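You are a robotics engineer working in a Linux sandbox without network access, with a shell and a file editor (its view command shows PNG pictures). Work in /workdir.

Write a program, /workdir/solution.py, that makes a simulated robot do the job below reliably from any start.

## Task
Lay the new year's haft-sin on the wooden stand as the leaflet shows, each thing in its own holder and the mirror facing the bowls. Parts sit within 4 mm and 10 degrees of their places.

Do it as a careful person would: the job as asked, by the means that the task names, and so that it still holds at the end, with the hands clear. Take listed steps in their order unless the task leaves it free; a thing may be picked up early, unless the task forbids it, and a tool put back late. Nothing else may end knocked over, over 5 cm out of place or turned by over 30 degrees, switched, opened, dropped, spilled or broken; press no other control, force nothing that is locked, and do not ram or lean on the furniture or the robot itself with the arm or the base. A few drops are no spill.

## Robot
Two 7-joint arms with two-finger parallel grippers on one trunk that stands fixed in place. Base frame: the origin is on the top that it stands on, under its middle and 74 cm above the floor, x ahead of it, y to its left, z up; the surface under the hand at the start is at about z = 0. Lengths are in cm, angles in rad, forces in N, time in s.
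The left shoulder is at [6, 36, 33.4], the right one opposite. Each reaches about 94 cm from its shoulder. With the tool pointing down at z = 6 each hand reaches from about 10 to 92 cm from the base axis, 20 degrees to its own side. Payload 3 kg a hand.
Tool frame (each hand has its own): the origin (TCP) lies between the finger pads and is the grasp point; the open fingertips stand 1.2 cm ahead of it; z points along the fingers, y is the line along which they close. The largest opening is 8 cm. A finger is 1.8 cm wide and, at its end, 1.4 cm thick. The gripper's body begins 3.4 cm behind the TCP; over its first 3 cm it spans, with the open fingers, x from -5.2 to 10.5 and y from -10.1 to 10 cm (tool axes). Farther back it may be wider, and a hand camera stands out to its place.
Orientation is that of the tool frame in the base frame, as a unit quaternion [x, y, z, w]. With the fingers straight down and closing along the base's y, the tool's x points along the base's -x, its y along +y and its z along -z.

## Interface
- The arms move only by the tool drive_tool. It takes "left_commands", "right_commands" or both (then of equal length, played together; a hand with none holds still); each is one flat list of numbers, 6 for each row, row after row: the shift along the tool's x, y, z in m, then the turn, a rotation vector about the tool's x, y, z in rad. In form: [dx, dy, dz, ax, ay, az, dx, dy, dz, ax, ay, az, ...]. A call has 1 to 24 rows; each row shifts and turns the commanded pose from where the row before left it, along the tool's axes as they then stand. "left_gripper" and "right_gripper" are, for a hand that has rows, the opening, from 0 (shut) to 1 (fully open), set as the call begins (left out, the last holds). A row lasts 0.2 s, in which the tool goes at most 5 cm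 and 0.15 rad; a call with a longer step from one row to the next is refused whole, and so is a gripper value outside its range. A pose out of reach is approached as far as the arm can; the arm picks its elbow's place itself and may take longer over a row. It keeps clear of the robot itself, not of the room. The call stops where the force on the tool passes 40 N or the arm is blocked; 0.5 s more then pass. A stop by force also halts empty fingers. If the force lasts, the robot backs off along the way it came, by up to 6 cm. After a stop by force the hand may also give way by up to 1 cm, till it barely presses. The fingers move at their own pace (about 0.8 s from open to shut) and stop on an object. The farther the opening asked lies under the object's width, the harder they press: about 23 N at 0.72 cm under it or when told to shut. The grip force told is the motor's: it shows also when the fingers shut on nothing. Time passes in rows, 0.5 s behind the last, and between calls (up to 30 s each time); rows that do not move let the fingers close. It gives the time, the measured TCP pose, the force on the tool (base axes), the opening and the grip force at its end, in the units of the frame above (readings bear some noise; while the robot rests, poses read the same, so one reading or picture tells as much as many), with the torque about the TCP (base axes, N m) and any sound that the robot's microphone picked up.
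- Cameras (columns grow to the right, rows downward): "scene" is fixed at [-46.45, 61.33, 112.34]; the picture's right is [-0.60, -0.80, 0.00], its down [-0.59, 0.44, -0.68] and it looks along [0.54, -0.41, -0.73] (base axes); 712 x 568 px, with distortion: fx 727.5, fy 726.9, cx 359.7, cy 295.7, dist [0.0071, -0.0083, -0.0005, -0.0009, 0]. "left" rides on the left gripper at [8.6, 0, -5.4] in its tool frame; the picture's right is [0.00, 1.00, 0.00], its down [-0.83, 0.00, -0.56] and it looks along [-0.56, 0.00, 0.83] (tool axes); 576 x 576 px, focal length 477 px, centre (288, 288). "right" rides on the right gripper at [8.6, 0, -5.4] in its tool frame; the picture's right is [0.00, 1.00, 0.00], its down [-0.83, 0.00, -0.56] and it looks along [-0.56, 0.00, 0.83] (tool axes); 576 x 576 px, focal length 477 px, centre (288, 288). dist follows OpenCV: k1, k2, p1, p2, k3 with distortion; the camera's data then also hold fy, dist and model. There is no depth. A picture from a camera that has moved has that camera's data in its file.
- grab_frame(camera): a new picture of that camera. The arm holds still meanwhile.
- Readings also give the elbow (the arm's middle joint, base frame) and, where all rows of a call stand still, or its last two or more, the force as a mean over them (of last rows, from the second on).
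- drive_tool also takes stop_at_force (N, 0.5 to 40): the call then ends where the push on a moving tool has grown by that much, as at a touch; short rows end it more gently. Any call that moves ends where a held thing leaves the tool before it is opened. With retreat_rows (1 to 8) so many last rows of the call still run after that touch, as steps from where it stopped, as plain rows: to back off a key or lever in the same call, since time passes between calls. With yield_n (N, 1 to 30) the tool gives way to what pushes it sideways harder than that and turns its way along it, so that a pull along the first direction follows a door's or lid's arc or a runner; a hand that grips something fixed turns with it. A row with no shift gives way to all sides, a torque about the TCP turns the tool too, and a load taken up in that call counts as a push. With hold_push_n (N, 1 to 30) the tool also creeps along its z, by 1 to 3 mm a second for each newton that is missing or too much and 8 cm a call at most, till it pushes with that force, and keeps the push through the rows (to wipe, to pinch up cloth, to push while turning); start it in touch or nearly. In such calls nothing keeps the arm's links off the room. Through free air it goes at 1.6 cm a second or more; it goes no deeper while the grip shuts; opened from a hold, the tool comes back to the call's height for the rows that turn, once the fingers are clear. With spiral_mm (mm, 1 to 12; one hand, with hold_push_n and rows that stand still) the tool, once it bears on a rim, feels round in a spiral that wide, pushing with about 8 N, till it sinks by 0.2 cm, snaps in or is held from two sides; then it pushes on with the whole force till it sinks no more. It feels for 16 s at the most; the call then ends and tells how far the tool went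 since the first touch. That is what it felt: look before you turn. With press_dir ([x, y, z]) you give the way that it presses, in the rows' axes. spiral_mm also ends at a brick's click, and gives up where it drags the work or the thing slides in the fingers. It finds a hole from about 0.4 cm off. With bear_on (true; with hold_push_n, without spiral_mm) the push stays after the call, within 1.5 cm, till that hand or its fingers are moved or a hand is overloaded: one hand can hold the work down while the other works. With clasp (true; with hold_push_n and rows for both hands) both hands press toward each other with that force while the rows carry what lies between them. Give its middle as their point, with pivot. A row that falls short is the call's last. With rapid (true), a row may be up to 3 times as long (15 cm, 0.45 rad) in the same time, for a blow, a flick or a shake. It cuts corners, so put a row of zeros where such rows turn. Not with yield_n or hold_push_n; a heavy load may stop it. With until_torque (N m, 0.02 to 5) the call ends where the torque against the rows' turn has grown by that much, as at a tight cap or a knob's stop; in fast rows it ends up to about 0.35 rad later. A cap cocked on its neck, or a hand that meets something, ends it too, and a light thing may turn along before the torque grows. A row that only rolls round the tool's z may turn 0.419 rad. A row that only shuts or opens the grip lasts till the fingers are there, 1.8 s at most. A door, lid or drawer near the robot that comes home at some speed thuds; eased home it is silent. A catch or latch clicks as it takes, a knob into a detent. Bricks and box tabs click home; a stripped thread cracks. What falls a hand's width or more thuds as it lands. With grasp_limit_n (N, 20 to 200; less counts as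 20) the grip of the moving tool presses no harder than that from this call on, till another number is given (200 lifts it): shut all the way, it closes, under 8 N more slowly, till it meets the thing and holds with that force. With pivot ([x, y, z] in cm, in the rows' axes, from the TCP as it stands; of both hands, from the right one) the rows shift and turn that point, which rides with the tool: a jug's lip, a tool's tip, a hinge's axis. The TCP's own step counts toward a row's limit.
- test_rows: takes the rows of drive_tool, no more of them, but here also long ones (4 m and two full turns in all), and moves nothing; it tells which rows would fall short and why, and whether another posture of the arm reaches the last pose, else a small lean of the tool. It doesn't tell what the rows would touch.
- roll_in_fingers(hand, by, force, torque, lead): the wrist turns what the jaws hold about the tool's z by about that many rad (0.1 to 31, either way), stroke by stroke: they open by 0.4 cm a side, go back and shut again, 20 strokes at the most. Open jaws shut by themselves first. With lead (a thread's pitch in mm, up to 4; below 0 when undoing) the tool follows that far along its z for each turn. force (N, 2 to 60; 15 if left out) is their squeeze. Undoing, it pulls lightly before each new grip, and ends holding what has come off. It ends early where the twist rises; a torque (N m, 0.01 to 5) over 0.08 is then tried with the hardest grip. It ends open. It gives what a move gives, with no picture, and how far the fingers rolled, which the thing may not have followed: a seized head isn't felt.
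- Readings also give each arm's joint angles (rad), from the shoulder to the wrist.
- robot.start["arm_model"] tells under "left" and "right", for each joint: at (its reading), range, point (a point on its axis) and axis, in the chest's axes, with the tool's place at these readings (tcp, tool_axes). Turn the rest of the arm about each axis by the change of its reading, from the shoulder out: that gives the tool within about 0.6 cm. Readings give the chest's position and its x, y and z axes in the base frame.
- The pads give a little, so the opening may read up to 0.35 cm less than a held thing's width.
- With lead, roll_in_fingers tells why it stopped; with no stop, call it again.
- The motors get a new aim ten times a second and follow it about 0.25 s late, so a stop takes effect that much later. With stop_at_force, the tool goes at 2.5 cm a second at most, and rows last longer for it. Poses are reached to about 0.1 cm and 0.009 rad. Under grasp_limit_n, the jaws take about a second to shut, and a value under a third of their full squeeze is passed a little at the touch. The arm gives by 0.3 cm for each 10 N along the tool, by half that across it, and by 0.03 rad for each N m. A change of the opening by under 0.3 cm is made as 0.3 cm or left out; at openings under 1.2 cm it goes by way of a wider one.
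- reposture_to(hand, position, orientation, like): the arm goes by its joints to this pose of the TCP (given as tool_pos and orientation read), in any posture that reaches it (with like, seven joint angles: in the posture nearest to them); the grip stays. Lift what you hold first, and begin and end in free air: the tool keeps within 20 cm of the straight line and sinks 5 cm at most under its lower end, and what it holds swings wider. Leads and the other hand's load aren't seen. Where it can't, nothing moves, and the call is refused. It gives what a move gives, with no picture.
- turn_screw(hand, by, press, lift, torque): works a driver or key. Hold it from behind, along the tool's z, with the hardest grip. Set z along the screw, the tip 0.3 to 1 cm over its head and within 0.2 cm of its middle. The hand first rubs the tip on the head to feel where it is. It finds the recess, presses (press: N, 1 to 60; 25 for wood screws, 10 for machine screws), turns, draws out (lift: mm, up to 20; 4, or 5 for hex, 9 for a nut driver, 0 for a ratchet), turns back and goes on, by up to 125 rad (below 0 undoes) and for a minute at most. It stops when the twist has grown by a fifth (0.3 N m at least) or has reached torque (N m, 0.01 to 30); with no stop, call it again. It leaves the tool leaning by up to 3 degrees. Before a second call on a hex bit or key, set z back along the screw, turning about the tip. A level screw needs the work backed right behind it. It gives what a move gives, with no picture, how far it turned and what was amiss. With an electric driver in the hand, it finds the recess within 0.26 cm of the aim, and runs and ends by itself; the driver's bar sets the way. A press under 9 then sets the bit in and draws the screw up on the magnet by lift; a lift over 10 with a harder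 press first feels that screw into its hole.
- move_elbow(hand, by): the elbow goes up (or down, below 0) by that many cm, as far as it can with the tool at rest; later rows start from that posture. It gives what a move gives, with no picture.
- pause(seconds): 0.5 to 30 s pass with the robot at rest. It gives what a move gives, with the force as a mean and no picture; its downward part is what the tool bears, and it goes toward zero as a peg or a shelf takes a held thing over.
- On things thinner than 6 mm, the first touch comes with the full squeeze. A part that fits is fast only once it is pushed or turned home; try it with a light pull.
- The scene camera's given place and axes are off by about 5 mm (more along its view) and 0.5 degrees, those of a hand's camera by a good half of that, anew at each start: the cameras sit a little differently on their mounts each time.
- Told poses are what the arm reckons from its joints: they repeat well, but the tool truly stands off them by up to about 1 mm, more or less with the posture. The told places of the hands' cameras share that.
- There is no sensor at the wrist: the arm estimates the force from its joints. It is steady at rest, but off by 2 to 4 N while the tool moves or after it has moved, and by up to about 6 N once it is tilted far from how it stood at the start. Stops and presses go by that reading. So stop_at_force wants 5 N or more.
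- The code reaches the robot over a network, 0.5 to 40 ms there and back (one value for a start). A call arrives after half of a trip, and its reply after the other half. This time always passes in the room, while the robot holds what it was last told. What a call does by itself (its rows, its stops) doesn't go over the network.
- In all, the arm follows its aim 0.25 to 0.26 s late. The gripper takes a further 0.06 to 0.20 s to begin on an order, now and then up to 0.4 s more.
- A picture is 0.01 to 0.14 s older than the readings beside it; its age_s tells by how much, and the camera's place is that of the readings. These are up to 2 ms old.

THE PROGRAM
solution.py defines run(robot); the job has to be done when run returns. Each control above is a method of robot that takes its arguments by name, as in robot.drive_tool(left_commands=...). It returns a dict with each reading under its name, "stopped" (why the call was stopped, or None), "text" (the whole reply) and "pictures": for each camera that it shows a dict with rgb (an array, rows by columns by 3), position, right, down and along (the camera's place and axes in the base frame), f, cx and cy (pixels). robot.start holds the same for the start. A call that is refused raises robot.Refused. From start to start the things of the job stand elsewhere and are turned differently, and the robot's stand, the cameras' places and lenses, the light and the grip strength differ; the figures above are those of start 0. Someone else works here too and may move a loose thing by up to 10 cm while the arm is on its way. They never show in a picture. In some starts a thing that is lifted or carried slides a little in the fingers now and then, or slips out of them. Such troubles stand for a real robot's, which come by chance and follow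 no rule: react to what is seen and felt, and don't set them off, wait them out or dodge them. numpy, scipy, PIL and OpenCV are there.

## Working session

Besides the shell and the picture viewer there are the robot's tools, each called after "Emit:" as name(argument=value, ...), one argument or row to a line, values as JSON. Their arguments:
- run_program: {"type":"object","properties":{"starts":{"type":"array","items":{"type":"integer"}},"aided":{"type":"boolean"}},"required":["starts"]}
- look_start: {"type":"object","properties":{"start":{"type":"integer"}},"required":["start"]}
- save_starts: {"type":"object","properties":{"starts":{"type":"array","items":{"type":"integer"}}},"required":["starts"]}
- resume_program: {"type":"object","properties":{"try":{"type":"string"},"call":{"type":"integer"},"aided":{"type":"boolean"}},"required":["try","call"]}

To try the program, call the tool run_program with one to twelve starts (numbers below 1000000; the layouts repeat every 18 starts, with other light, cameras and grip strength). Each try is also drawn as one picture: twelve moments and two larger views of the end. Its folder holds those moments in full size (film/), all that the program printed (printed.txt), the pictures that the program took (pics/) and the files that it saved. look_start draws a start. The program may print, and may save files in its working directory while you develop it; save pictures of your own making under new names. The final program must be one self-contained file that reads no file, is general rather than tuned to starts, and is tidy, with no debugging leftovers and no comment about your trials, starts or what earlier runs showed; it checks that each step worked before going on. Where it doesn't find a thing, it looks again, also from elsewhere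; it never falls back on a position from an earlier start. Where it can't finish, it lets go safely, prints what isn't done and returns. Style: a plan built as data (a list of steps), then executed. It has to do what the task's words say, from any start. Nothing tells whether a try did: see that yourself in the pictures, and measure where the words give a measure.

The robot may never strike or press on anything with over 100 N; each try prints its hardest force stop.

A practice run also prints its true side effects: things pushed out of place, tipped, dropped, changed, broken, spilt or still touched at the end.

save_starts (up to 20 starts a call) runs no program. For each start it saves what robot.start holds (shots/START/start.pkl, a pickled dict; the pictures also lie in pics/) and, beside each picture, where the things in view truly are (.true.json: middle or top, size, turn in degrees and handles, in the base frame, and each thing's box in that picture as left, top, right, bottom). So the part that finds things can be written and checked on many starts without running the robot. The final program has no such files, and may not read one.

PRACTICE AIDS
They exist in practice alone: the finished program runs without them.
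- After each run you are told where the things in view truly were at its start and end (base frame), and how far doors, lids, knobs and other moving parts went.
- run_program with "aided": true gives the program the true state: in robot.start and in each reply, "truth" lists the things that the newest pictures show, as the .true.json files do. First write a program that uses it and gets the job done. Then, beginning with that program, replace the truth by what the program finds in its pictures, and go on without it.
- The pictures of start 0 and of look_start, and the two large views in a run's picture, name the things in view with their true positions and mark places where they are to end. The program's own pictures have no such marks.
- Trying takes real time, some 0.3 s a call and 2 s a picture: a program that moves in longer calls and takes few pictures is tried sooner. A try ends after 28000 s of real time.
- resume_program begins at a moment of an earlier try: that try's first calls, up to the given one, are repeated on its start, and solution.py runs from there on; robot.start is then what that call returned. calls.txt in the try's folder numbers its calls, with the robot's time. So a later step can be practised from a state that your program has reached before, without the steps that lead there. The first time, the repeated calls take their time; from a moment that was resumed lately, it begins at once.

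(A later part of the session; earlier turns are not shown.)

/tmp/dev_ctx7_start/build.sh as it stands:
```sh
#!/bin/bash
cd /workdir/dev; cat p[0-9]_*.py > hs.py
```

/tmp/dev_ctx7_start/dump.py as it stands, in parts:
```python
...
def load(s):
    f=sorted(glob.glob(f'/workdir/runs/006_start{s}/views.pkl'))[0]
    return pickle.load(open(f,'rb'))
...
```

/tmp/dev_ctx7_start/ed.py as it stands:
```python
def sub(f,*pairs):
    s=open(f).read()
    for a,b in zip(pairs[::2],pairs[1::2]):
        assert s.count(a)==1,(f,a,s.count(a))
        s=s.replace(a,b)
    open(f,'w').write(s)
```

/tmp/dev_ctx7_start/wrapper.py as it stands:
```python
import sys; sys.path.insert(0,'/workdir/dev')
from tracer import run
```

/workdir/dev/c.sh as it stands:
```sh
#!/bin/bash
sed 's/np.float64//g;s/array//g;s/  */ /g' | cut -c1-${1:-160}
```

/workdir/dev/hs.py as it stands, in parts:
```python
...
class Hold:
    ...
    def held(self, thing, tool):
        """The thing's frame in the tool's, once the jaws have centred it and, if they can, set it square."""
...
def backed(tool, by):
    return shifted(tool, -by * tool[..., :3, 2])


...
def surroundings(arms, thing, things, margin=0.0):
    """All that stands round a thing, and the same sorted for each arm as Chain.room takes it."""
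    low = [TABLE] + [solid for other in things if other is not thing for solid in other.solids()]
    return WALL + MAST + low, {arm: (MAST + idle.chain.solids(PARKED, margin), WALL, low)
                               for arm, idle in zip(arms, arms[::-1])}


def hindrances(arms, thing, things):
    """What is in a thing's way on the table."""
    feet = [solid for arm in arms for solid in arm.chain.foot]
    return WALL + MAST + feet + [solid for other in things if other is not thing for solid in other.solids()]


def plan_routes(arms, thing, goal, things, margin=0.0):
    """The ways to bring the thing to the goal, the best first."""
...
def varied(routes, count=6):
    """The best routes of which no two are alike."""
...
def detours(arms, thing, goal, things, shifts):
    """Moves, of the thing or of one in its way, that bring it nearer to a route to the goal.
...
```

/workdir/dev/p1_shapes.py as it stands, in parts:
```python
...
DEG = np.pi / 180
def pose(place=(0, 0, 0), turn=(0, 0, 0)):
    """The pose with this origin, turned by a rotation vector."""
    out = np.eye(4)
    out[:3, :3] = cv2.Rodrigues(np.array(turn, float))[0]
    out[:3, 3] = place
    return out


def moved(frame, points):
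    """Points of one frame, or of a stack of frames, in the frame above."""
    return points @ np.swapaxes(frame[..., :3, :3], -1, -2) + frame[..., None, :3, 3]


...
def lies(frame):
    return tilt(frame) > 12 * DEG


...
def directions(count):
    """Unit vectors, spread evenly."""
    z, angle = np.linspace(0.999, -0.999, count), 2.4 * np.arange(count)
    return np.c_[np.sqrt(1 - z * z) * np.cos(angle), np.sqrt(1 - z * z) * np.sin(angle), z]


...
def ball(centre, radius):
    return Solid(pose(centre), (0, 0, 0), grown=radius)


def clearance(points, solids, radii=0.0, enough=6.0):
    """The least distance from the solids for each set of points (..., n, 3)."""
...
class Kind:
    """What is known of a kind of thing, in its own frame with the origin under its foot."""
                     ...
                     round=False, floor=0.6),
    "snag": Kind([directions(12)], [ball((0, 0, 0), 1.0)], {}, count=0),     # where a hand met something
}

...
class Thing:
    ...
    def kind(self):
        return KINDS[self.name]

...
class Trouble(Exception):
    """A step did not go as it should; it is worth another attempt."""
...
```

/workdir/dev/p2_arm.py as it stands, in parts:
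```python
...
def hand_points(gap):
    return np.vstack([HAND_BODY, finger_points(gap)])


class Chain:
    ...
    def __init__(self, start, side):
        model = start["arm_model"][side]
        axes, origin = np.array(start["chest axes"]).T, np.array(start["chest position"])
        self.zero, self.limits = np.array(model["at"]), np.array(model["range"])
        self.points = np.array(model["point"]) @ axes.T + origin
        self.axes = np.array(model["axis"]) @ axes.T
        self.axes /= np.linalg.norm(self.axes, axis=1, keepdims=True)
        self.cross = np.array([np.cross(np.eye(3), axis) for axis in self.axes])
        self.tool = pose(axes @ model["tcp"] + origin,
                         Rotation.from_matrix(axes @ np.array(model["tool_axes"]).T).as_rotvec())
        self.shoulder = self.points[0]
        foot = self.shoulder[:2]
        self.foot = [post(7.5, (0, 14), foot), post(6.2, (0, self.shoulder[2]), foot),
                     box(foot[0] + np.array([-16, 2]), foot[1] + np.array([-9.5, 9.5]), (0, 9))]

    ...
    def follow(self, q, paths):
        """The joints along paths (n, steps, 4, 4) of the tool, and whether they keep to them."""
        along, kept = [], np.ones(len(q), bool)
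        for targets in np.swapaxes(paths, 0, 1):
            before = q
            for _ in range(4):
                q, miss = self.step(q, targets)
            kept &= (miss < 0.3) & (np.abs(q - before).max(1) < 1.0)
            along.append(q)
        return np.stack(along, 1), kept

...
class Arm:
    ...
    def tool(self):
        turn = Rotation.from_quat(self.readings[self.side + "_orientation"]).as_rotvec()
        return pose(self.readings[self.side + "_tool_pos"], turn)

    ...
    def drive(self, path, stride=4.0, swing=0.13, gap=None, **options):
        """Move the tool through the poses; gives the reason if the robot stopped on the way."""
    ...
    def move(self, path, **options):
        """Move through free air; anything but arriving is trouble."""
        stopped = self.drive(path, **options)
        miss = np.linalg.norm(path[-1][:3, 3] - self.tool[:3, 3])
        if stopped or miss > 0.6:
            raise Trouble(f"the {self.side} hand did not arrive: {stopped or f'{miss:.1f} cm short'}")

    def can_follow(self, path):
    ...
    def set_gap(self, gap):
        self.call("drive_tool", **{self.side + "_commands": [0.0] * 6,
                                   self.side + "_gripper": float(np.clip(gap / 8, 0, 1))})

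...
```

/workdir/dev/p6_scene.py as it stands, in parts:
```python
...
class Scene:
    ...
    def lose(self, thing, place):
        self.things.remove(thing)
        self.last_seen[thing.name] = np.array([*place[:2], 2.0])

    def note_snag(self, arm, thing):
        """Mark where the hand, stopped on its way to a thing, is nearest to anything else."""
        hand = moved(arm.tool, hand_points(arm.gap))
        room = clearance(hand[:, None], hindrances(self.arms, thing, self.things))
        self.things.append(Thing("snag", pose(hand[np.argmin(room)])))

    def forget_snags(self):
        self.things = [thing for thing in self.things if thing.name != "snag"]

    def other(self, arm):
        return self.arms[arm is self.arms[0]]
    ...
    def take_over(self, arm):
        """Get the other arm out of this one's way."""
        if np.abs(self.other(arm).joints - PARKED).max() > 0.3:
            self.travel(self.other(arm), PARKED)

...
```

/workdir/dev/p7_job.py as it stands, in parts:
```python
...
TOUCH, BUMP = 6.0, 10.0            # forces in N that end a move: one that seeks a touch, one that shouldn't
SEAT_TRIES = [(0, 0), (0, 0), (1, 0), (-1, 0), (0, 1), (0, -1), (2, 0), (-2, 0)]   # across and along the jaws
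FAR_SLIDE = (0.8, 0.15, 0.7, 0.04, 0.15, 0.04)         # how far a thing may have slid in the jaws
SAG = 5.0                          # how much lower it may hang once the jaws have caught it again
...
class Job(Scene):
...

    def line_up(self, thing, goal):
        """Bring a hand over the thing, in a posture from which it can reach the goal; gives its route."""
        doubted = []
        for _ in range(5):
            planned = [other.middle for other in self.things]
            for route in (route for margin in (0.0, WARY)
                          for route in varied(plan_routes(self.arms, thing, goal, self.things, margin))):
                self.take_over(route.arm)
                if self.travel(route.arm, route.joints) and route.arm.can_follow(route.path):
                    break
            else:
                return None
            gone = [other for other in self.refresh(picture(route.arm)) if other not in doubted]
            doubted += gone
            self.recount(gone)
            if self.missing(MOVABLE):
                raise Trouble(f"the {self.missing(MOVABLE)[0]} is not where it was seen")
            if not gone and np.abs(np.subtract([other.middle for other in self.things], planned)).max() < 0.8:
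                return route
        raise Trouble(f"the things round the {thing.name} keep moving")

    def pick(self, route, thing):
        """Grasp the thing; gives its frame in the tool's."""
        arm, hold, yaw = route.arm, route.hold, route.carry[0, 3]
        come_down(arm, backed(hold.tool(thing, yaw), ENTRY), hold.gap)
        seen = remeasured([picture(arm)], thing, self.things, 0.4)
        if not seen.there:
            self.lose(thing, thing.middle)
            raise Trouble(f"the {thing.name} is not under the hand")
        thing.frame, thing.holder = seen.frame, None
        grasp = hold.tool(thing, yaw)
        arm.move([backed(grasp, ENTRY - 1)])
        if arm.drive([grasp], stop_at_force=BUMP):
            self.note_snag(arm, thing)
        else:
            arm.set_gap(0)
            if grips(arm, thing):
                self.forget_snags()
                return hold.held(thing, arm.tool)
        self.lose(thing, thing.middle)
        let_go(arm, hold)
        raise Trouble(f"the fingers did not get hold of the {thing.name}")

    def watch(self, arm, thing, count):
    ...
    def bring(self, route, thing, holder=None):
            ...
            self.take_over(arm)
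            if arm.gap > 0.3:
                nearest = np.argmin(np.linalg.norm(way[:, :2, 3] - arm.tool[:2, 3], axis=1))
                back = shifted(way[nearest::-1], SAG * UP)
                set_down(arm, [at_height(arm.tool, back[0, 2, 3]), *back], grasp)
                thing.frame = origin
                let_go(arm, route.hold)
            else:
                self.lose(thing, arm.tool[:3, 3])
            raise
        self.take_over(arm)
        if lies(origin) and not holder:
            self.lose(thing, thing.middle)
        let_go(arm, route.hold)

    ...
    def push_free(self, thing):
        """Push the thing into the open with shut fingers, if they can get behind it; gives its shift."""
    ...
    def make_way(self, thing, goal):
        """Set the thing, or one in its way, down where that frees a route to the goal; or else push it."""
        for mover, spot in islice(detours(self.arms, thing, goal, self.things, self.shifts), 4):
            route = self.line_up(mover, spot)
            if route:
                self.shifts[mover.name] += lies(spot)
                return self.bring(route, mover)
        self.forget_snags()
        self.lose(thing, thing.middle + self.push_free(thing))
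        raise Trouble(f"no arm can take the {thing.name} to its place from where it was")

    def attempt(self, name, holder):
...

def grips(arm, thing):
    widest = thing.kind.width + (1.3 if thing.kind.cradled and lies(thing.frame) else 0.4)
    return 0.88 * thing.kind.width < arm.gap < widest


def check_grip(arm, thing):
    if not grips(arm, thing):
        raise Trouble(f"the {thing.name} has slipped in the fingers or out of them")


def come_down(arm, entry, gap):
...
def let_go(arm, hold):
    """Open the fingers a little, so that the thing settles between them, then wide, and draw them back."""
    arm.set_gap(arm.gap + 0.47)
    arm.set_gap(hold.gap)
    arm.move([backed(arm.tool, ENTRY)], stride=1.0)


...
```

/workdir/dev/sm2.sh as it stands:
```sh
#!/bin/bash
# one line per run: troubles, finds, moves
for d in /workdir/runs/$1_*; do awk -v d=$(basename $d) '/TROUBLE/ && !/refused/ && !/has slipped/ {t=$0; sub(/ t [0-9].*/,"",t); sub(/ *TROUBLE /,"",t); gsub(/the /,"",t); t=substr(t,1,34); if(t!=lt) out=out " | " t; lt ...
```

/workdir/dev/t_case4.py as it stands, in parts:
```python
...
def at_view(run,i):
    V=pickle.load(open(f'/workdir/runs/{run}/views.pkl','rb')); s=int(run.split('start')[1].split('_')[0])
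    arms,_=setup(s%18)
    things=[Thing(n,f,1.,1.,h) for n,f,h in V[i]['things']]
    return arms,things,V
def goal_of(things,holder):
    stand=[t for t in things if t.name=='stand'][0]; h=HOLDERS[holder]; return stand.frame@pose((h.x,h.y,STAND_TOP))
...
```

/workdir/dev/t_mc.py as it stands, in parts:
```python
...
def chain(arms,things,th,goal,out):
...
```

```bash
cd /workdir; dev/sm2.sh 040; grep -n "LAY yellow" -A7 runs/040_start135/trace.txt | grep -v "sits" | head -30 | dev/c.sh 230
```

```text
040_start115 VERDICT ok [33.2, 5.0, 2.1] END t 1151.7 cpu 142 views 120 MB 435
     | doubt ['candle'] | wheatgrass is not under hand F92/93 MW F91/93 MW F0/0
040_start132 VERDICT ok [33.2, 10.0, 2.1] END t 777.3 cpu 68 views 79 MB 424
    
040_start134 VERDICT ok [33.2, -20.0, 2.1] END t 883.4 cpu 79 views 81 MB 413
     MW
040_start135 VERDICT BAD [33.2, 10.0, 2.1] yellow egg [-32.3 -15.2  -1.8] tilt 0 blue egg [14.7 -6.  -1 END t 2225.6 cpu 335 views 237 MB 437
     | fingers did not get hold of yellow F0/0 F0/0 F0/0 F0/0 F0/0 F0/0 F0/0 F0/0 F0/0 F0/0 F0/0 F0/0 F0/0 F0/0 | DEADEND yellow egg does not come t
040_start136 VERDICT ok [33.3, -9.9, 2.1] END t 856.0 cpu 82 views 97 MB 444
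     ns ns ns ns
040_start145 VERDICT ok [33.2, -10.0, 2.1] END t 813.0 cpu 76 views 79 MB 396
     MW
61:LAY yellow egg right cup t 404.6 call 258
62- route yellow egg ('left', ([ 2.74, -21.48, 11.86, -108. , 36. ]), ([ 35.15, -6.67, 11.86, -236. , 36. ]), (15.9), 2.6, 0.0) cpu 41
63- v[46] pick yellow egg q0.93 a0.65 change [0.15 0.07 0. 0. 0. 0. ] tilt 0.0 err [0.11 0.03 0. ] truetilt 0
64- TROUBLE the fingers did not get hold of the yellow egg t 432.9 call 274 5.82 8.0
65-LAY inspect t 432.9 call 274
66- v47 stand a0.83 [0. 0. 0.]
67- v47 stand a0.83 [0.04 0.03 0. ]
68- SEARCH ('yellow egg',) [ 2.81 -21.67 2. ]
--
84:LAY yellow egg right cup t 554.6 call 340
85- route yellow egg ('left', ([ 2.88, -21.42, 11.86, -108. , 36. ]), ([ 35.15, -6.67, 11.86, -236. , 36. ]), (15.8), 2.6, 0.0) cpu 62
86- v[62] pick yellow egg q0.99 a0.70 change [-0.01 -0. 0. 0. 0. 0. ] tilt 0.0 err [0.09 0.03 0. ] truetilt 0
87- TROUBLE the fingers did not get hold of the yellow egg t 582.0 call 355 5.79 8.0
88-LAY inspect t 582.0 call 355
89- v63 stand a0.85 [ 0.01 -0. 0. ]
90- v63 stand a0.85 [ 0.03 -0.02 0. ]
91- SEARCH ('yellow egg',) [ 2.79 -21.67 2. ]
--
107:LAY yellow egg right cup t 693.3 call 419
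108- route yellow egg ('left', ([ 2.8 , -21.52, 11.85, -108. , 36. ]), ([ 35.15, -6.67, 11.85, -236. , 36. ]), (15.9), 2.6, 0.0) cpu 85
109- v[80] pick yellow egg q0.93 a0.65 change [0.09 0.06 0. 0. 0. 0. ] tilt 0.0 err [ 0.11 -0. 0. ] truetilt 0
110- TROUBLE the fingers did not get hold of the yellow egg t 723.1 call 435 5.82 8.0
111-LAY inspect t 723.1 call 435
112- v81 stand a0.84 [0. 0.01 0. ]
113- v81 stand a0.84 [ 0.04 -0.02 0. ]
114- SEARCH ('yellow egg',) [ 2.81 -21.7 2. ]
--
128:LAY yellow egg right cup t 800.3 call 485
129- route yellow egg ('left', ([ 2.86, -21.49, 11.85, -108. , 36. ]), ([ 35.15, -6.67, 11.85, -236. , 36. ]), (15.9), 2.6, 0.0) cpu 107
130- v[95] pick yellow egg q0.95 a0.67 change [ 0.01 0.03 0. 0. 0. -0. ] tilt 0.0 err [ 0.1 -0. 0. ] truetilt 0
```

```bash
cd /workdir; grep -h "route yellow" runs/025_start9/trace.txt runs/031_start45/trace.txt | dev/c.sh 200; grep "route yellow" runs/040_start135/trace.txt | dev/c.sh 100 | cut -c18- | sort | uniq -c | sort -rn | head -20; sed -n '264,276p' runs/040_start135/calls.txt; cd dev; python3 - <<'EOF'
import pickle,cv2,numpy as np
V=pickle.load(open('/workdir/runs/040_start135/views.pkl','rb'))
ims=[cv2.imdecode(V[i]['pic']['rgb'],1)[::-1,::-1,::-1] for i in (45,46,55)]
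cv2.imwrite('/workdir/pics/a.png',cv2.resize(np.hstack(ims),None,fx=.7,fy=.7,interpolation=cv2.INTER_AREA))
EOF
```

```text
 route yellow egg ('left', ([ 2.8 , -21.4 , 9.52, 76. , -48. ]), ([ 34.68, -6.53, 9.52, 184. , -48. ]), (24.0), 2.6, 0.0) cpu 35
 route yellow egg ('left', ([ 2.77, -21.45, 11.86, -108. , 36. ]), ([ 35.13, -6.74, 11.86, -236. , 36. ]), (15.8), 2.6, 0.0) cpu 48
      1  ('left', ([ 2.89, -21.45, 11.85, -108. , 36. ]), ([ 35.15, -6.67, 11.85, -236. , 3
      1  ('left', ([ 2.88, -21.46, 11.85, -108. , 36. ]), ([ 35.15, -6.67, 11.85, -236. , 3
      1  ('left', ([ 2.88, -21.45, 11.85, -108. , 36. ]), ([ 35.15, -6.67, 11.85, -236. , 3
      1  ('left', ([ 2.88, -21.42, 11.86, -108. , 36. ]), ([ 35.15, -6.67, 11.86, -236. , 3
      1  ('left', ([ 2.87, -21.45, 11.85, -108. , 36. ]), ([ 35.15, -6.67, 11.85, -236. , 3
      1  ('left', ([ 2.86, -21.49, 11.85, -108. , 36. ]), ([ 35.15, -6.67, 11.85, -236. , 3
      1  ('left', ([ 2.85, -21.5 , 11.85, -108. , 36. ]), ([ 35.15, -6.67, 11.85, -236. , 3
      1  ('left', ([ 2.84, -21.53, 11.85, -108. , 36. ]), ([ 35.15, -6.67, 11.85, -236. , 3
      1  ('left', ([ 2.84, -21.51, 11.85, -108. , 36. ]), ([ 35.15, -6.67, 11.85, -236. , 3
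      1  ('left', ([ 2.84, -21.47, 11.85, -108. , 36. ]), ([ 35.15, -6.67, 11.85, -236. , 3
      1  ('left', ([ 2.82, -21.53, 11.85, -108. , 36. ]), ([ 35.15, -6.67, 11.85, -236. , 3
      1  ('left', ([ 2.8 , -21.58, 11.85, -108. , 36. ]), ([ 35.15, -6.67, 11.85, -236. , 3
      1  ('left', ([ 2.8 , -21.52, 11.85, -108. , 36. ]), ([ 35.15, -6.67, 11.85, -236. , 3
      1  ('left', ([ 2.74, -21.48, 11.86, -108. , 36. ]), ([ 35.15, -6.67, 11.86, -236. , 3
264 418.8 s grab_frame
265 421.1 s drive_tool
266 424.2 s drive_tool
267 425.2 s pause
268 425.2 s grab_frame
269 426.4 s drive_tool
270 427.1 s drive_tool
271 428.4 s drive_tool
272 429.7 s drive_tool
273 431.0 s drive_tool
274 432.9 s drive_tool
275 435.2 s drive_tool
276 436.1 s drive_tool
```

View /workdir/pics/a.png

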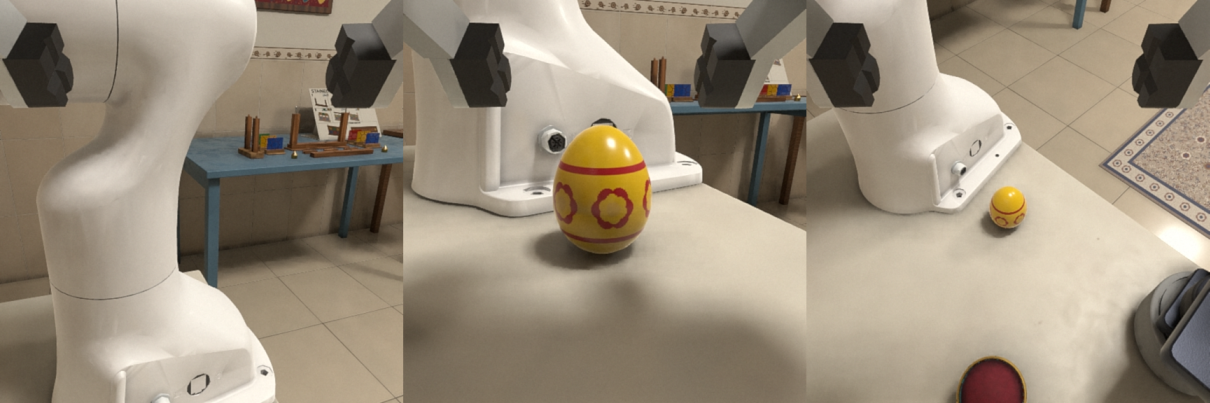

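```bash
cd /workdir; cat > solution.py <<'EOF'
import numpy as np
def run(robot):
    def show(tag,r): print(tag,r['left_tool_pos'],r['left_finger_gap'],r['left_joint angles'],r.get('stopped'),'|',r['text'][:260].replace('\n',' '))
    print(robot.start['left_tool_pos'],robot.start['left_finger_gap'])
    rows=[0,0,.025,0,0,0]*2
    print(robot.test_rows(left_commands=rows)['text'][:400])
    show('a',robot.drive_tool(left_commands=rows,stop_at_force=10))
    show('b',robot.drive_tool(left_commands=[0,0,.005,0,0,0]*2))
EOF
```

```text
(no output)
```

Emit:
resume_program(
  try="040_start135",
  call=269,
)

```text
start 135: the program ran to its end; ended at 428 s after 3 calls; force stops 0; side effects: none; picture: runs/041_start135/film.png
truly, at the start (base frame, cm): sumac bowl middle [16.7, -9.6, 2.3], turned 170.0 degrees; samanu bowl middle [28.7, 41.4, 2.0], turned -35.0 degrees; coin bowl middle [32.5, -18.0, 2.0], turned -67.0 degrees; oleaster bowl middle [12.7, 16.0, 2.4], turned -20.0 degrees; vinegar bowl middle [14.5, 6.1, 1.8], turned 105.0 degrees; garlic bowl middle [50.8, 1.2, 2.9], turned 166.0 degrees; wheatgrass bowl middle [22.0, 59.3, 4.4], turned -140.0 degrees; small apple middle [37.7, 46.2, 2.6], turned 165.0 degrees; brass mirror middle [57.5, 42.4, 9.1], turned -77.0 degrees; red taper candle middle [53.1, 48.0, 6.3], turned -77.0 degrees; blue wooden egg middle [49.7, 20.5, 2.7], turned -8.0 degrees; red taper candle middle [56.0, 35.4, 6.3], turned -77.0 degrees; yellow wooden egg middle [2.7, -21.7, 2.7], turned -156.0 degrees; candle holder middle [55.7, 42.0, 1.4], turned -77.0 degrees; leaflet middle [62.7, -27.1, 13.3], turned -96.0 degrees; wooden stand middle [33.2, 10.0, 2.1], turned -90.0 degrees
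truly, at the end (base frame, cm): coin bowl middle [32.5, -18.0, 2.0], turned -67.0 degrees; small apple middle [34.5, 1.5, 4.4], turned 14.0 degrees; brass mirror middle [41.2, 9.9, 10.1], turned -90.0 degrees; red taper candle middle [40.8, -1.5, 7.3], turned -138.0 degrees; red taper candle middle [40.8, 21.5, 7.3], turned -96.0 degrees; yellow wooden egg middle [2.7, -21.7, 2.7], turned -156.0 degrees; egg rest middle [43.0, -21.5, 1.0], turned -90.0 degrees; wooden stand middle [33.2, 10.0, 2.1], turned -90.0 degrees
[3.71, -18.66, 7.02] 5.8
left hand would fall short: row 1, 2 (row 1: the arm would meet the robot's body; short by 1.5 cm and 0.0 rad; another posture of the arm reaches the last pose)
a [3.56, -19.25, 6.16] 5.8 [1.635, 0.616, -0.215, 2.386, -0.698, -0.562, 0.339] None | time: 427.3 left_tool_pos: [3.56, -19.25, 6.16] left_orientation: [0.77, 0.56, -0.249, 0.178] left_ft_force: [-1.1, -0.2, -1.5] left_wrist_torque: [-0.01, -0.05, 0.39] left_finger_gap: 5.8 left_grasp_force: 0.0 left_joint angles: [1.635, 0.616, -0.215, 2.386, 
b [3.57, -19.25, 6.16] 5.8 [1.635, 0.616, -0.215, 2.386, -0.698, -0.562, 0.339] None | time: 428.0 left_tool_pos: [3.57, -19.25, 6.16] left_orientation: [0.77, 0.56, -0.249, 0.179] left_ft_force: [-1.0, -0.1, -1.4] left_wrist_torque: [-0.01, -0.05, 0.38] left_finger_gap: 5.8 left_grasp_force: 0.1 left_joint angles: [1.635, 0.616, -0.215, 2.386,
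```

```bash
cd /workdir/dev; export OMP_NUM_THREADS=1 OPENBLAS_NUM_THREADS=1; python3 - <<'EOF'
from ed import sub
sub('p1_shapes.py','''    "snag": Kind([directions(12)], [ball((0, 0, 0), 1.0)], {}, count=0),     # where a hand met something
''','')
sub('p6_scene.py','''    def note_snag(self, arm, thing):
        """Mark where the hand, stopped on its way to a thing, is nearest to anything else."""
        hand = moved(arm.tool, hand_points(arm.gap))
        room = clearance(hand[:, None], hindrances(self.arms, thing, self.things))
        self.things.append(Thing("snag", pose(hand[np.argmin(room)])))

    def forget_snags(self):
        self.things = [thing for thing in self.things if thing.name != "snag"]

''','')
sub('p2_arm.py','''        self.shoulder = self.points[0]
''','''        self.shoulder = self.points[0]
        self.balks = []            # poses at which the tool was held up
''',
'''        """The joints along paths (n, steps, 4, 4) of the tool, and whether they keep to them."""
        along, kept = [], np.ones(len(q), bool)
''','''        """The joints along paths (n, steps, 4, 4) of the tool, and whether they can keep to them."""
        along, kept = [], np.ones(len(q), bool)
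        for balk in self.balks:
            near = np.linalg.norm(paths[..., :3, 3] - balk[:3, 3], axis=-1) < 5
            alike = (paths[..., :3, :3] * balk[:3, :3]).sum((-2, -1)) > 1 + 2 * np.cos(22 * DEG)
            kept &= ~(near & alike).any(1)
''',
'''        if stopped or miss > 0.6:
''','''        if stopped or miss > 0.6:
            self.chain.balks.append(self.tool)
''')
sub('p7_job.py','''        if arm.drive([grasp], stop_at_force=BUMP):
            self.note_snag(arm, thing)
        else:
            arm.set_gap(0)
            if grips(arm, thing):
                self.forget_snags()
                return hold.held(thing, arm.tool)
        self.lose(thing, thing.middle)
        let_go(arm, hold)
        raise Trouble(f"the fingers did not get hold of the {thing.name}")
''','''        try:
            arm.move([grasp], stop_at_force=BUMP)
            arm.set_gap(0)
            check_grip(arm, thing)
        except Trouble:
            self.lose(thing, thing.middle)
            let_go(arm, hold)
            raise
        return hold.held(thing, arm.tool)
''',
'''        self.forget_snags()
        self.lose(thing, thing.middle + self.push_free(thing))
''','''        self.lose(thing, thing.middle + self.push_free(thing))
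        self.forget_balks()
''',
'''                self.lose(thing, arm.tool[:3, 3])
            raise
        self.take_over(arm)
''','''                self.lose(thing, arm.tool[:3, 3])
                self.forget_balks()
            raise
        self.forget_balks()
        self.take_over(arm)
''',
'''    def line_up(self, thing, goal):
''','''    def forget_balks(self):
        for arm in self.arms:
            arm.chain.balks.clear()

    def line_up(self, thing, goal):
''',
'''def grips(arm, thing):
    widest = thing.kind.width + (1.3 if thing.kind.cradled and lies(thing.frame) else 0.4)
    return 0.88 * thing.kind.width < arm.gap < widest


def check_grip(arm, thing):
    if not grips(arm, thing):
        raise Trouble(f"the {thing.name} has slipped in the fingers or out of them")
''','''def check_grip(arm, thing):
    widest = thing.kind.width + (1.3 if thing.kind.cradled and lies(thing.frame) else 0.4)
    if not 0.88 * thing.kind.width < arm.gap < widest:
        raise Trouble(f"the fingers do not hold the {thing.name} as they should")
''')
EOF
./build.sh; grep -n "grips(" p*.py tracer.py x_*.py; awk 'length>110{print FILENAME": "FNR}' p*.py; sed -i 's#/has slipped/#/has slipped|do not hold/#g' sm2.sh; cat > t_case7.py <<'EOF'
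from t_case4 import *
arms,things,V=at_view('040_start135',44); del V
th=[t for t in things if t.name=='yellow egg'][0]; goal=goal_of(things,'right cup')
q=np.array([1.635, 0.616, -0.215, 2.386, -0.698, -0.562, 0.339]); print(arms[0].chain.room(q[None],*surroundings(arms,th,things)[1][arms[0]]))
for i in range(5):
    rs=varied(plan_routes(arms,th,goal,things))
    print([(r.arm.side[0],(r.carry[0,3:]/DEG).round().tolist(),round(r.cost)) for r in rs])
    if not rs: print([(m.name,s[:3,3]) for m,s in islice(detours(arms,th,goal,things,Counter()),1)]); break
    r=rs[0]; r.arm.chain.balks.append(backed(r.hold.tool(th,r.carry[0,3]),4))
EOF
python3 t_case7.py | ./c.sh 250; grep -n "NOT SEATED" -B8 ../runs/040_start136/trace.txt | grep "touch\|sight_in_hand\|LAY" | ./c.sh 150 | head -24
```

```text
(([-1.21]), ([6.]))
[('l', [-108.0, 36.0], 16), ('l', [64.0, -48.0], 17), ('l', [60.0, -36.0], 17), ('l', [80.0, -48.0], 18), ('l', [-116.0, 36.0], 19), ('l', [-108.0, 24.0], 20)]
[('l', [64.0, -48.0], 17), ('l', [60.0, -36.0], 17), ('l', [80.0, -48.0], 18), ('l', [68.0, -48.0], 21), ('l', [64.0, -36.0], 21), ('r', [64.0, -48.0], 22)]
[('r', [64.0, -48.0], 22), ('r', [64.0, -48.0], 23), ('l', [-128.0, 24.0], 25), ('l', [-128.0, 24.0], 26), ('l', [-128.0, 24.0], 27), ('l', [-128.0, 24.0], 27)]
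[('l', [-128.0, 24.0], 25), ('l', [-128.0, 24.0], 26), ('l', [-128.0, 24.0], 27), ('l', [-128.0, 24.0], 27), ('l', [-132.0, 24.0], 27), ('l', [48.0, -24.0], 34)]
[('l', [48.0, -24.0], 34)]
12- v[21, 20] sight_in_hand mirror q1.00 a0.79 change [-0.22 0.01 -0.06 0.31 -0.4 0.35] tilt 0.5 err [-0.12 -0.02 -0.06] truetilt 0
13- v[21, 20] sight_in_hand mirror q1.00 a0.75 change [-0.23 0.02 -0.05 0.24 -0.45 0.32] tilt 0.6 err [-0.12 -0.01 -0.05] truetilt 0
14- v[21, 20] sight_in_hand mirror q0.85 a0.60 change [-0.41 -0.06 0.04 0.18 -0.47 -0.38] tilt 0.6 err [-0.2 0.16 -1.15] truetilt 0
15- v[21, 20] sight_in_hand mirror q0.69 a0.48 change [-0.52 -0.08 0.1 -1.03 0.89 -0.81] tilt 1.4 err [-0.39 0.45 -2.29] truetilt 0
16- v[21, 20] sight_in_hand mirror q0.61 a0.44 change [-0.7 0.08 0.95 0.2 5.58 1.75] tilt 5.5 err [-0.07 1.43 -2.57] truetilt 0
17: touch miss [-0.02 0.01 1.85] gap 0.8 NOT SEATED
22- v[24, 22, 23] sight_in_hand mirror q1.00 a0.81 change [-0.25 -0.01 -0.02 0.37 -0.58 0.25] tilt 0.4 err [-0.08 0.06 0.05] truetilt 0
23- v[24, 22, 23] sight_in_hand mirror q1.00 a0.78 change [-0.23 0.01 -0.03 0.25 -0.49 0.27] tilt 0.3 err [-0.07 0.05 0.03] truetilt 0
24- v[24, 22, 23] sight_in_hand mirror q0.76 a0.53 change [-0.34 -0.04 0.22 0.45 -0.94 0.01] tilt 0.7 err [-0.09 0.09 -0.92] truetilt 0
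25- v[24, 22, 23] sight_in_hand mirror q0.66 a0.46 change [-0.23 0.06 0.14 -0.12 -0.44 0.51] tilt 0.2 err [-0.06 0.03 -2.19] truetilt 0
26- v[24, 22, 23] sight_in_hand mirror q0.61 a0.42 change [-0.37 -0.09 0.36 0.57 -0.89 0.41] tilt 0.8 err [-0.11 0.09 -3.17] truetilt 0
27: touch miss [-0.03 -0.01 1.9 ] gap 0.8 NOT SEATED
31- v[27, 25, 26] sight_in_hand mirror q1.00 a0.78 change [-0.09 -0. -0.06 0.42 0.11 0.3 ] tilt 1.4 err [-0.14 -0.06 0.03] truetilt 1
32- v[27, 25, 26] sight_in_hand mirror q1.00 a0.75 change [-0.08 0.02 -0.12 0.51 0.17 0.66] tilt 1.4 err [-0.11 -0.06 -0.03] truetilt 1
33- v[27, 25, 26] sight_in_hand mirror q1.00 a0.75 change [-0.09 -0.06 1.14 0.6 0.07 -0.04] tilt 1.4 err [-0.17 -0.05 0.04] truetilt 1
34- v[27, 25, 26] sight_in_hand mirror q0.56 a0.39 change [-0.16 0.04 0.49 -2.45 -0.36 -1.9 ] tilt 2.8 err [-0.5 -0.04 -1.8 ] truetilt 1
35- v[27, 25, 26] sight_in_hand mirror q0.76 a0.53 change [-0.21 -0.12 0.98 -0.15 -0.52 -0.51] tilt 1.0 err [-0.32 -0.04 -2.53] truetilt 1
36: touch miss [ 0.05 -0.06 1.85] gap 0.8 NOT SEATED
41- v[30, 28, 29] sight_in_hand mirror q1.00 a0.78 change [-0.1 -0. -0.09 0.47 0.11 0.35] tilt 0.7 err [-0.07 -0.06 -0.06] truetilt 0
42- v[30, 28, 29] sight_in_hand mirror q1.00 a0.74 change [-0.08 0.02 -0.13 0.54 0.21 0.64] tilt 0.8 err [-0.05 -0.07 -0.11] truetilt 0
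43- v[30, 28, 29] sight_in_hand mirror q1.00 a0.78 change [-0.12 -0.06 1.15 0.55 0.02 -0.18] tilt 0.8 err [-0.11 -0.05 -0.02] truetilt 0
44- v[30, 28, 29] sight_in_hand mirror q0.65 a0.45 change [-0.39 -0.11 0.39 -1.03 -1.41 -1.44] tilt 2.2 err [-0.38 0.02 -1.97] truetilt 0
45- v[30, 28, 29] sight_in_hand mirror q0.71 a0.49 change [-0.17 -0.12 0.96 -0.33 -0.44 -0.61] tilt 1.2 err [-0.29 -0.07 -2.61] truetilt 0
46: touch miss [-0.01 -0.02 1.85] gap 0.8 NOT SEATED
```

```bash
cd /workdir; for d in runs/0[2-4][0-9]_*; do [ -f $d/trace.txt ] && awk -v d=$(basename $d) '/^LAY/{m=($2=="mirror"); c=($2=="candle")} m&&/touch miss/{o=o (/NOT/?"x":"o")} c&&/touch miss/{p=p (/NOT/?"x":"o")} END{if(o!="")printf "%s:%s/%s ", d,o,p}' $d/trace.txt; done | sed 's/_start/s/g' | fold -w 200; echo; sed -n '2,56p' runs/040_start136/trace.txt | grep -v "NO TRAV" | awk '!/sight_in_hand/ || ++n%6==1' | dev/c.sh 150
```

```text
021s3:o/oo 021s4:oo/oo 022s0:o/oo 022s1:o/oo 022s2:o/oo 022s5:o/oo 022s6:o/oo 022s7:o/o 022s8:o/oo 023s12:o/ 023s16:o/oo 024s0:oo/oo 024s10:o/oo 024s11:oo/ooo 024s7:o/oo 024s8:o/oo 024s9:oo/oo 025s12:
o/oo 025s13:o/oo 025s14:o/oo 025s15:oo/oo 025s8:ooooo/oo 025s9:o/oo 027s1:o/oo 027s13:o/oo 027s15:xo/oo 027s16:o/oo 027s17:o/oo 027s8:o/oo 030s35:o/oo 030s38:xo/oo 030s39:o/oo 030s41:o/oo 030s46:o/oo 
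030s47:o/oo 031s36:o/oo 031s40:o/xoo 031s42:o/oo 031s43:o/oo 031s45:o/oo 031s48:o/oo 032s50:o/xoo 032s51:o/oo 032s52:o/oo 032s53:xxo/oo 032s54:o/oo 032s55:o/oo 034s100:o/oo 034s103:o/oo 037s110:o/oo 0
37s111:o/oo 037s112:o/xoo 037s113:o/oo 037s114:xxxxxxxxo/oo 037s115:o/oo 038s111:o/oo 038s115:o/oo 038s121:xo/xoo 038s122:o/xoo 038s123:o/oo 038s124:o/xoo 039s111:o/oo 039s115:o/oo 039s121:xxxo/oo 039
s123:ooxxxxxxxx/oo 039s131:o/oo 039s132:o/ 040s115:o/oo 040s132:o/oo 040s134:o/oo 040s135:o/oo 040s136:xxxxo/oo 040s145:o/oo 
survey t 106.1 views 18 [] missing [] [ 33.1 -10.01 0. 0. 0. -0.11] [ 0.06 0.29 0.06 0.31 0.19 -0.06] [-0.21 0.07 -0.24 0.01 -0.02 0.05]
LAY mirror slot t 106.1 call 71
 route mirror ('left', ([ 54.19, 20.99, 27.8 , -72.06, 0. ]), ([ 41.1 , -10.02, 27.8 , -90.11, 0. ]), (4.7), 14.2, 0.0) cpu 13
 v[19] pick mirror q0.90 a0.81 change [ 0.01 -0.16 0. 0. -0.03 0.35] tilt 0.0 err [-0. -0.11 -0. ] truetilt 0
 held [ 0.09 -0. 14.26] gap 0.8
 watch True [(120, 28)]
 v[21, 20] sight_in_hand mirror q1.00 a0.79 change [-0.22 0.01 -0.06 0.31 -0.4 0.35] tilt 0.5 err [-0.12 -0.02 -0.06] truetilt 0
 touch miss [-0.02 0.01 1.85] gap 0.8 NOT SEATED
 watch True [(121, 29), (15, 47)]
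 v[24, 22, 23] sight_in_hand mirror q1.00 a0.78 change [-0.23 0.01 -0.03 0.25 -0.49 0.27] tilt 0.3 err [-0.07 0.05 0.03] truetilt 0
 touch miss [-0.03 -0.01 1.9 ] gap 0.8 NOT SEATED
 watch True [(0, 28), (30, 47)]
 v[27, 25, 26] sight_in_hand mirror q1.00 a0.75 change [-0.09 -0.06 1.14 0.6 0.07 -0.04] tilt 1.4 err [-0.17 -0.05 0.04] truetilt 1
 touch miss [ 0.05 -0.06 1.85] gap 0.8 NOT SEATED
 watch True [(0, 28), (30, 47)]
 v[30, 28, 29] sight_in_hand mirror q0.65 a0.45 change [-0.39 -0.11 0.39 -1.03 -1.41 -1.44] tilt 2.2 err [-0.38 0.02 -1.97] truetilt 0
 touch miss [-0.01 -0.02 1.85] gap 0.8 NOT SEATED
 watch True [(0, 28), (30, 47)]
 v[33, 31, 32] sight_in_hand mirror q0.72 a0.50 change [-0.17 -0.14 1. -0.17 -0.44 -0.55] tilt 1.1 err [-0.29 -0.12 -2.63] truetilt 1
 touch miss [-0.01 -0.04 0.04] gap 0.8 seated
 v[34] sits mirror q0.88 a0.76 change [ 0.01 -0.15 0. 1.21 -0.21 0. ] tilt 1.2 err [-0.08 -0.07 0. ] truetilt 0
```

```bash
cd /workdir; sed -n '1,95p' runs/037_start114/trace.txt | grep -v "NO TRAV" | awk '/LAY candle/{exit} /watch/{n=0} !/sight_in_hand/ || ++n==1' | dev/c.sh 150 | head -48
```

```text
survey t 85.9 views 16 [] missing [] [33.19 10.09 0. 0. 0. 0.07] [-0.12 -0.18 -0.34 -0.14 -0.09 0.17] [ 0.04 0.09 0.4 -0.15 -0.02 0.22]
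LAY mirror slot t 85.9 call 63
 route mirror ('left', ([ 41.02, 41.83, 26.3 , -79.72, 0. ]), ([ 41.19, 10.1 , 26.3 , -89.93, 0. ]), (5.4), 14.2, 0.0) cpu 10
 v[17] pick mirror q0.81 a0.85 change [-0.11 0.18 -0. 0. 0.3 -0.32] tilt 0.2 err [-0.12 0.2 -0. ] truetilt 0
 held [-0.01 -0. 14.16] gap 0.82
 watch True [(30, 28)]
 v[19, 18] sight_in_hand mirror q0.78 a0.55 change [ 0.15 0.07 -0.07 -0.24 0.1 0.37] tilt 0.0 err [0.04 0.08 2.26] truetilt 0
 touch miss [ 0.05 -0.05 2.41] gap 0.78 NOT SEATED
 watch True [(15, 28), (45, 47)]
 v[22, 20, 21] sight_in_hand mirror q0.66 a0.49 change [ 0.13 0.05 -0.05 -0.42 -0.08 -0.01] tilt 0.3 err [-0.04 0.1 2.31] truetilt 0
 touch miss [0.05 0.02 2.38] gap 0.78 NOT SEATED
 watch True [(30, 28), (150, 57)]
 v[25, 23, 24] sight_in_hand mirror q0.74 a0.52 change [ 0.14 0.01 0.01 -0.63 -0.18 -0.65] tilt 0.2 err [-0.1 0.1 2.44] truetilt 0
 touch miss [-0.07 0.02 2.39] gap 0.78 NOT SEATED
 watch True [(30, 28), (150, 57)]
 v[28, 26, 27] sight_in_hand mirror q0.64 a0.47 change [ 0.12 0.01 -0.01 -0.74 -0.22 -0.65] tilt 0.8 err [-0.14 0.06 2.34] truetilt 0
 touch miss [ 0.06 -0.02 4.17] gap 0.78 NOT SEATED
 watch True [(30, 28), (150, 57)]
 v[31, 29, 30] sight_in_hand mirror q0.68 a0.50 change [ 0.12 -0.01 0.01 -0.54 -0.23 -0.63] tilt 0.3 err [-0.11 0.13 2.38] truetilt 1
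 touch miss [ 0.02 -0.05 4.17] gap 0.78 NOT SEATED
 watch True [(30, 28), (150, 57)]
 v[34, 32, 33] sight_in_hand mirror q0.64 a0.49 change [ 0.13 -0.01 0.01 -0.62 -0.26 -0.77] tilt 0.8 err [-0.06 0.12 2.4 ] truetilt 0
 touch miss [ 0.2 -0.02 4.14] gap 0.78 NOT SEATED
 watch True [(30, 28), (150, 57)]
 v[37, 35, 36] sight_in_hand mirror q0.67 a0.49 change [ 0.14 -0. 0.04 -0.67 -0.11 -0.74] tilt 0.5 err [-0.1 0.11 2.36] truetilt 1
 touch miss [-0.08 0.07 4.09] gap 0.78 NOT SEATED
 watch True [(30, 28), (150, 57)]
 v[40, 38, 39] sight_in_hand mirror q0.70 a0.54 change [ 0.19 0.01 0.06 -0.68 0.41 0.15] tilt 0.0 err [-0.14 0.04 2.44] truetilt 1
 touch miss [-0.06 -0. 2.36] gap 0.78 NOT SEATED
 TROUBLE the mirror does not go down into its place t 289.9 call 195
LAY inspect t 316.0 call 206
 v41 stand a0.86 [ 0.02 -0.02 0. ]
 v41 stand a0.86 [0.01 0. 0. ]
LAY mirror slot t 342.1 call 222
 route mirror ('left', ([ 40.95, 41.89, 26.31, -80.29, 0. ]), ([ 41.19, 10.1 , 26.31, -89.93, 0. ]), (5.5), 14.2, 0.0) cpu 34
 v[46] pick mirror q0.75 a0.84 change [ 0.08 0.01 0. 0. -0.4 0.41] tilt 0.0 err [-0.06 0.1 -0. ] truetilt 0
 held [ 0.04 0. 14.17] gap 0.82
 watch True [(30, 28)]
 v[48, 47] sight_in_hand mirror q1.00 a0.88 change [ 0.13 -0.01 -0. 0.19 0.05 0.33] tilt 0.5 err [-0.02 0.08 -0.05] truetilt 0
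 touch miss [ 0.03 -0.02 0.04] gap 0.82 seated
 v[49] sits mirror q0.88 a0.89 change [ 0.05 0.02 0. 0.5 0.03 -0. ] tilt 0.5 err [0.04 0.11 0. ] truetilt 0
 sits True mirror off [0.05 0.02 0. ] tilt 0.5 q0.88
```

```bash
cd /workdir/dev; python3 - <<'EOF'
from ed import sub
sub('p7_job.py','''SEAT_TRIES = [(0, 0), (0, 0), (1, 0), (-1, 0), (0, 1), (0, -1), (2, 0), (-2, 0)]   # across and along the jaws
''','''SEAT_TRIES = [(0, 0), (0, 0), (1, 0), (-1, 0), (0, 1), (0, -1),      # in leeways, across and along the jaws
              (1, 1), (-1, -1), (1, -1), (-1, 1), (2, 0), (-2, 0)]
''')
EOF
./build.sh; cp wrapper.py ../solution.py
```

```text
(no output)
```

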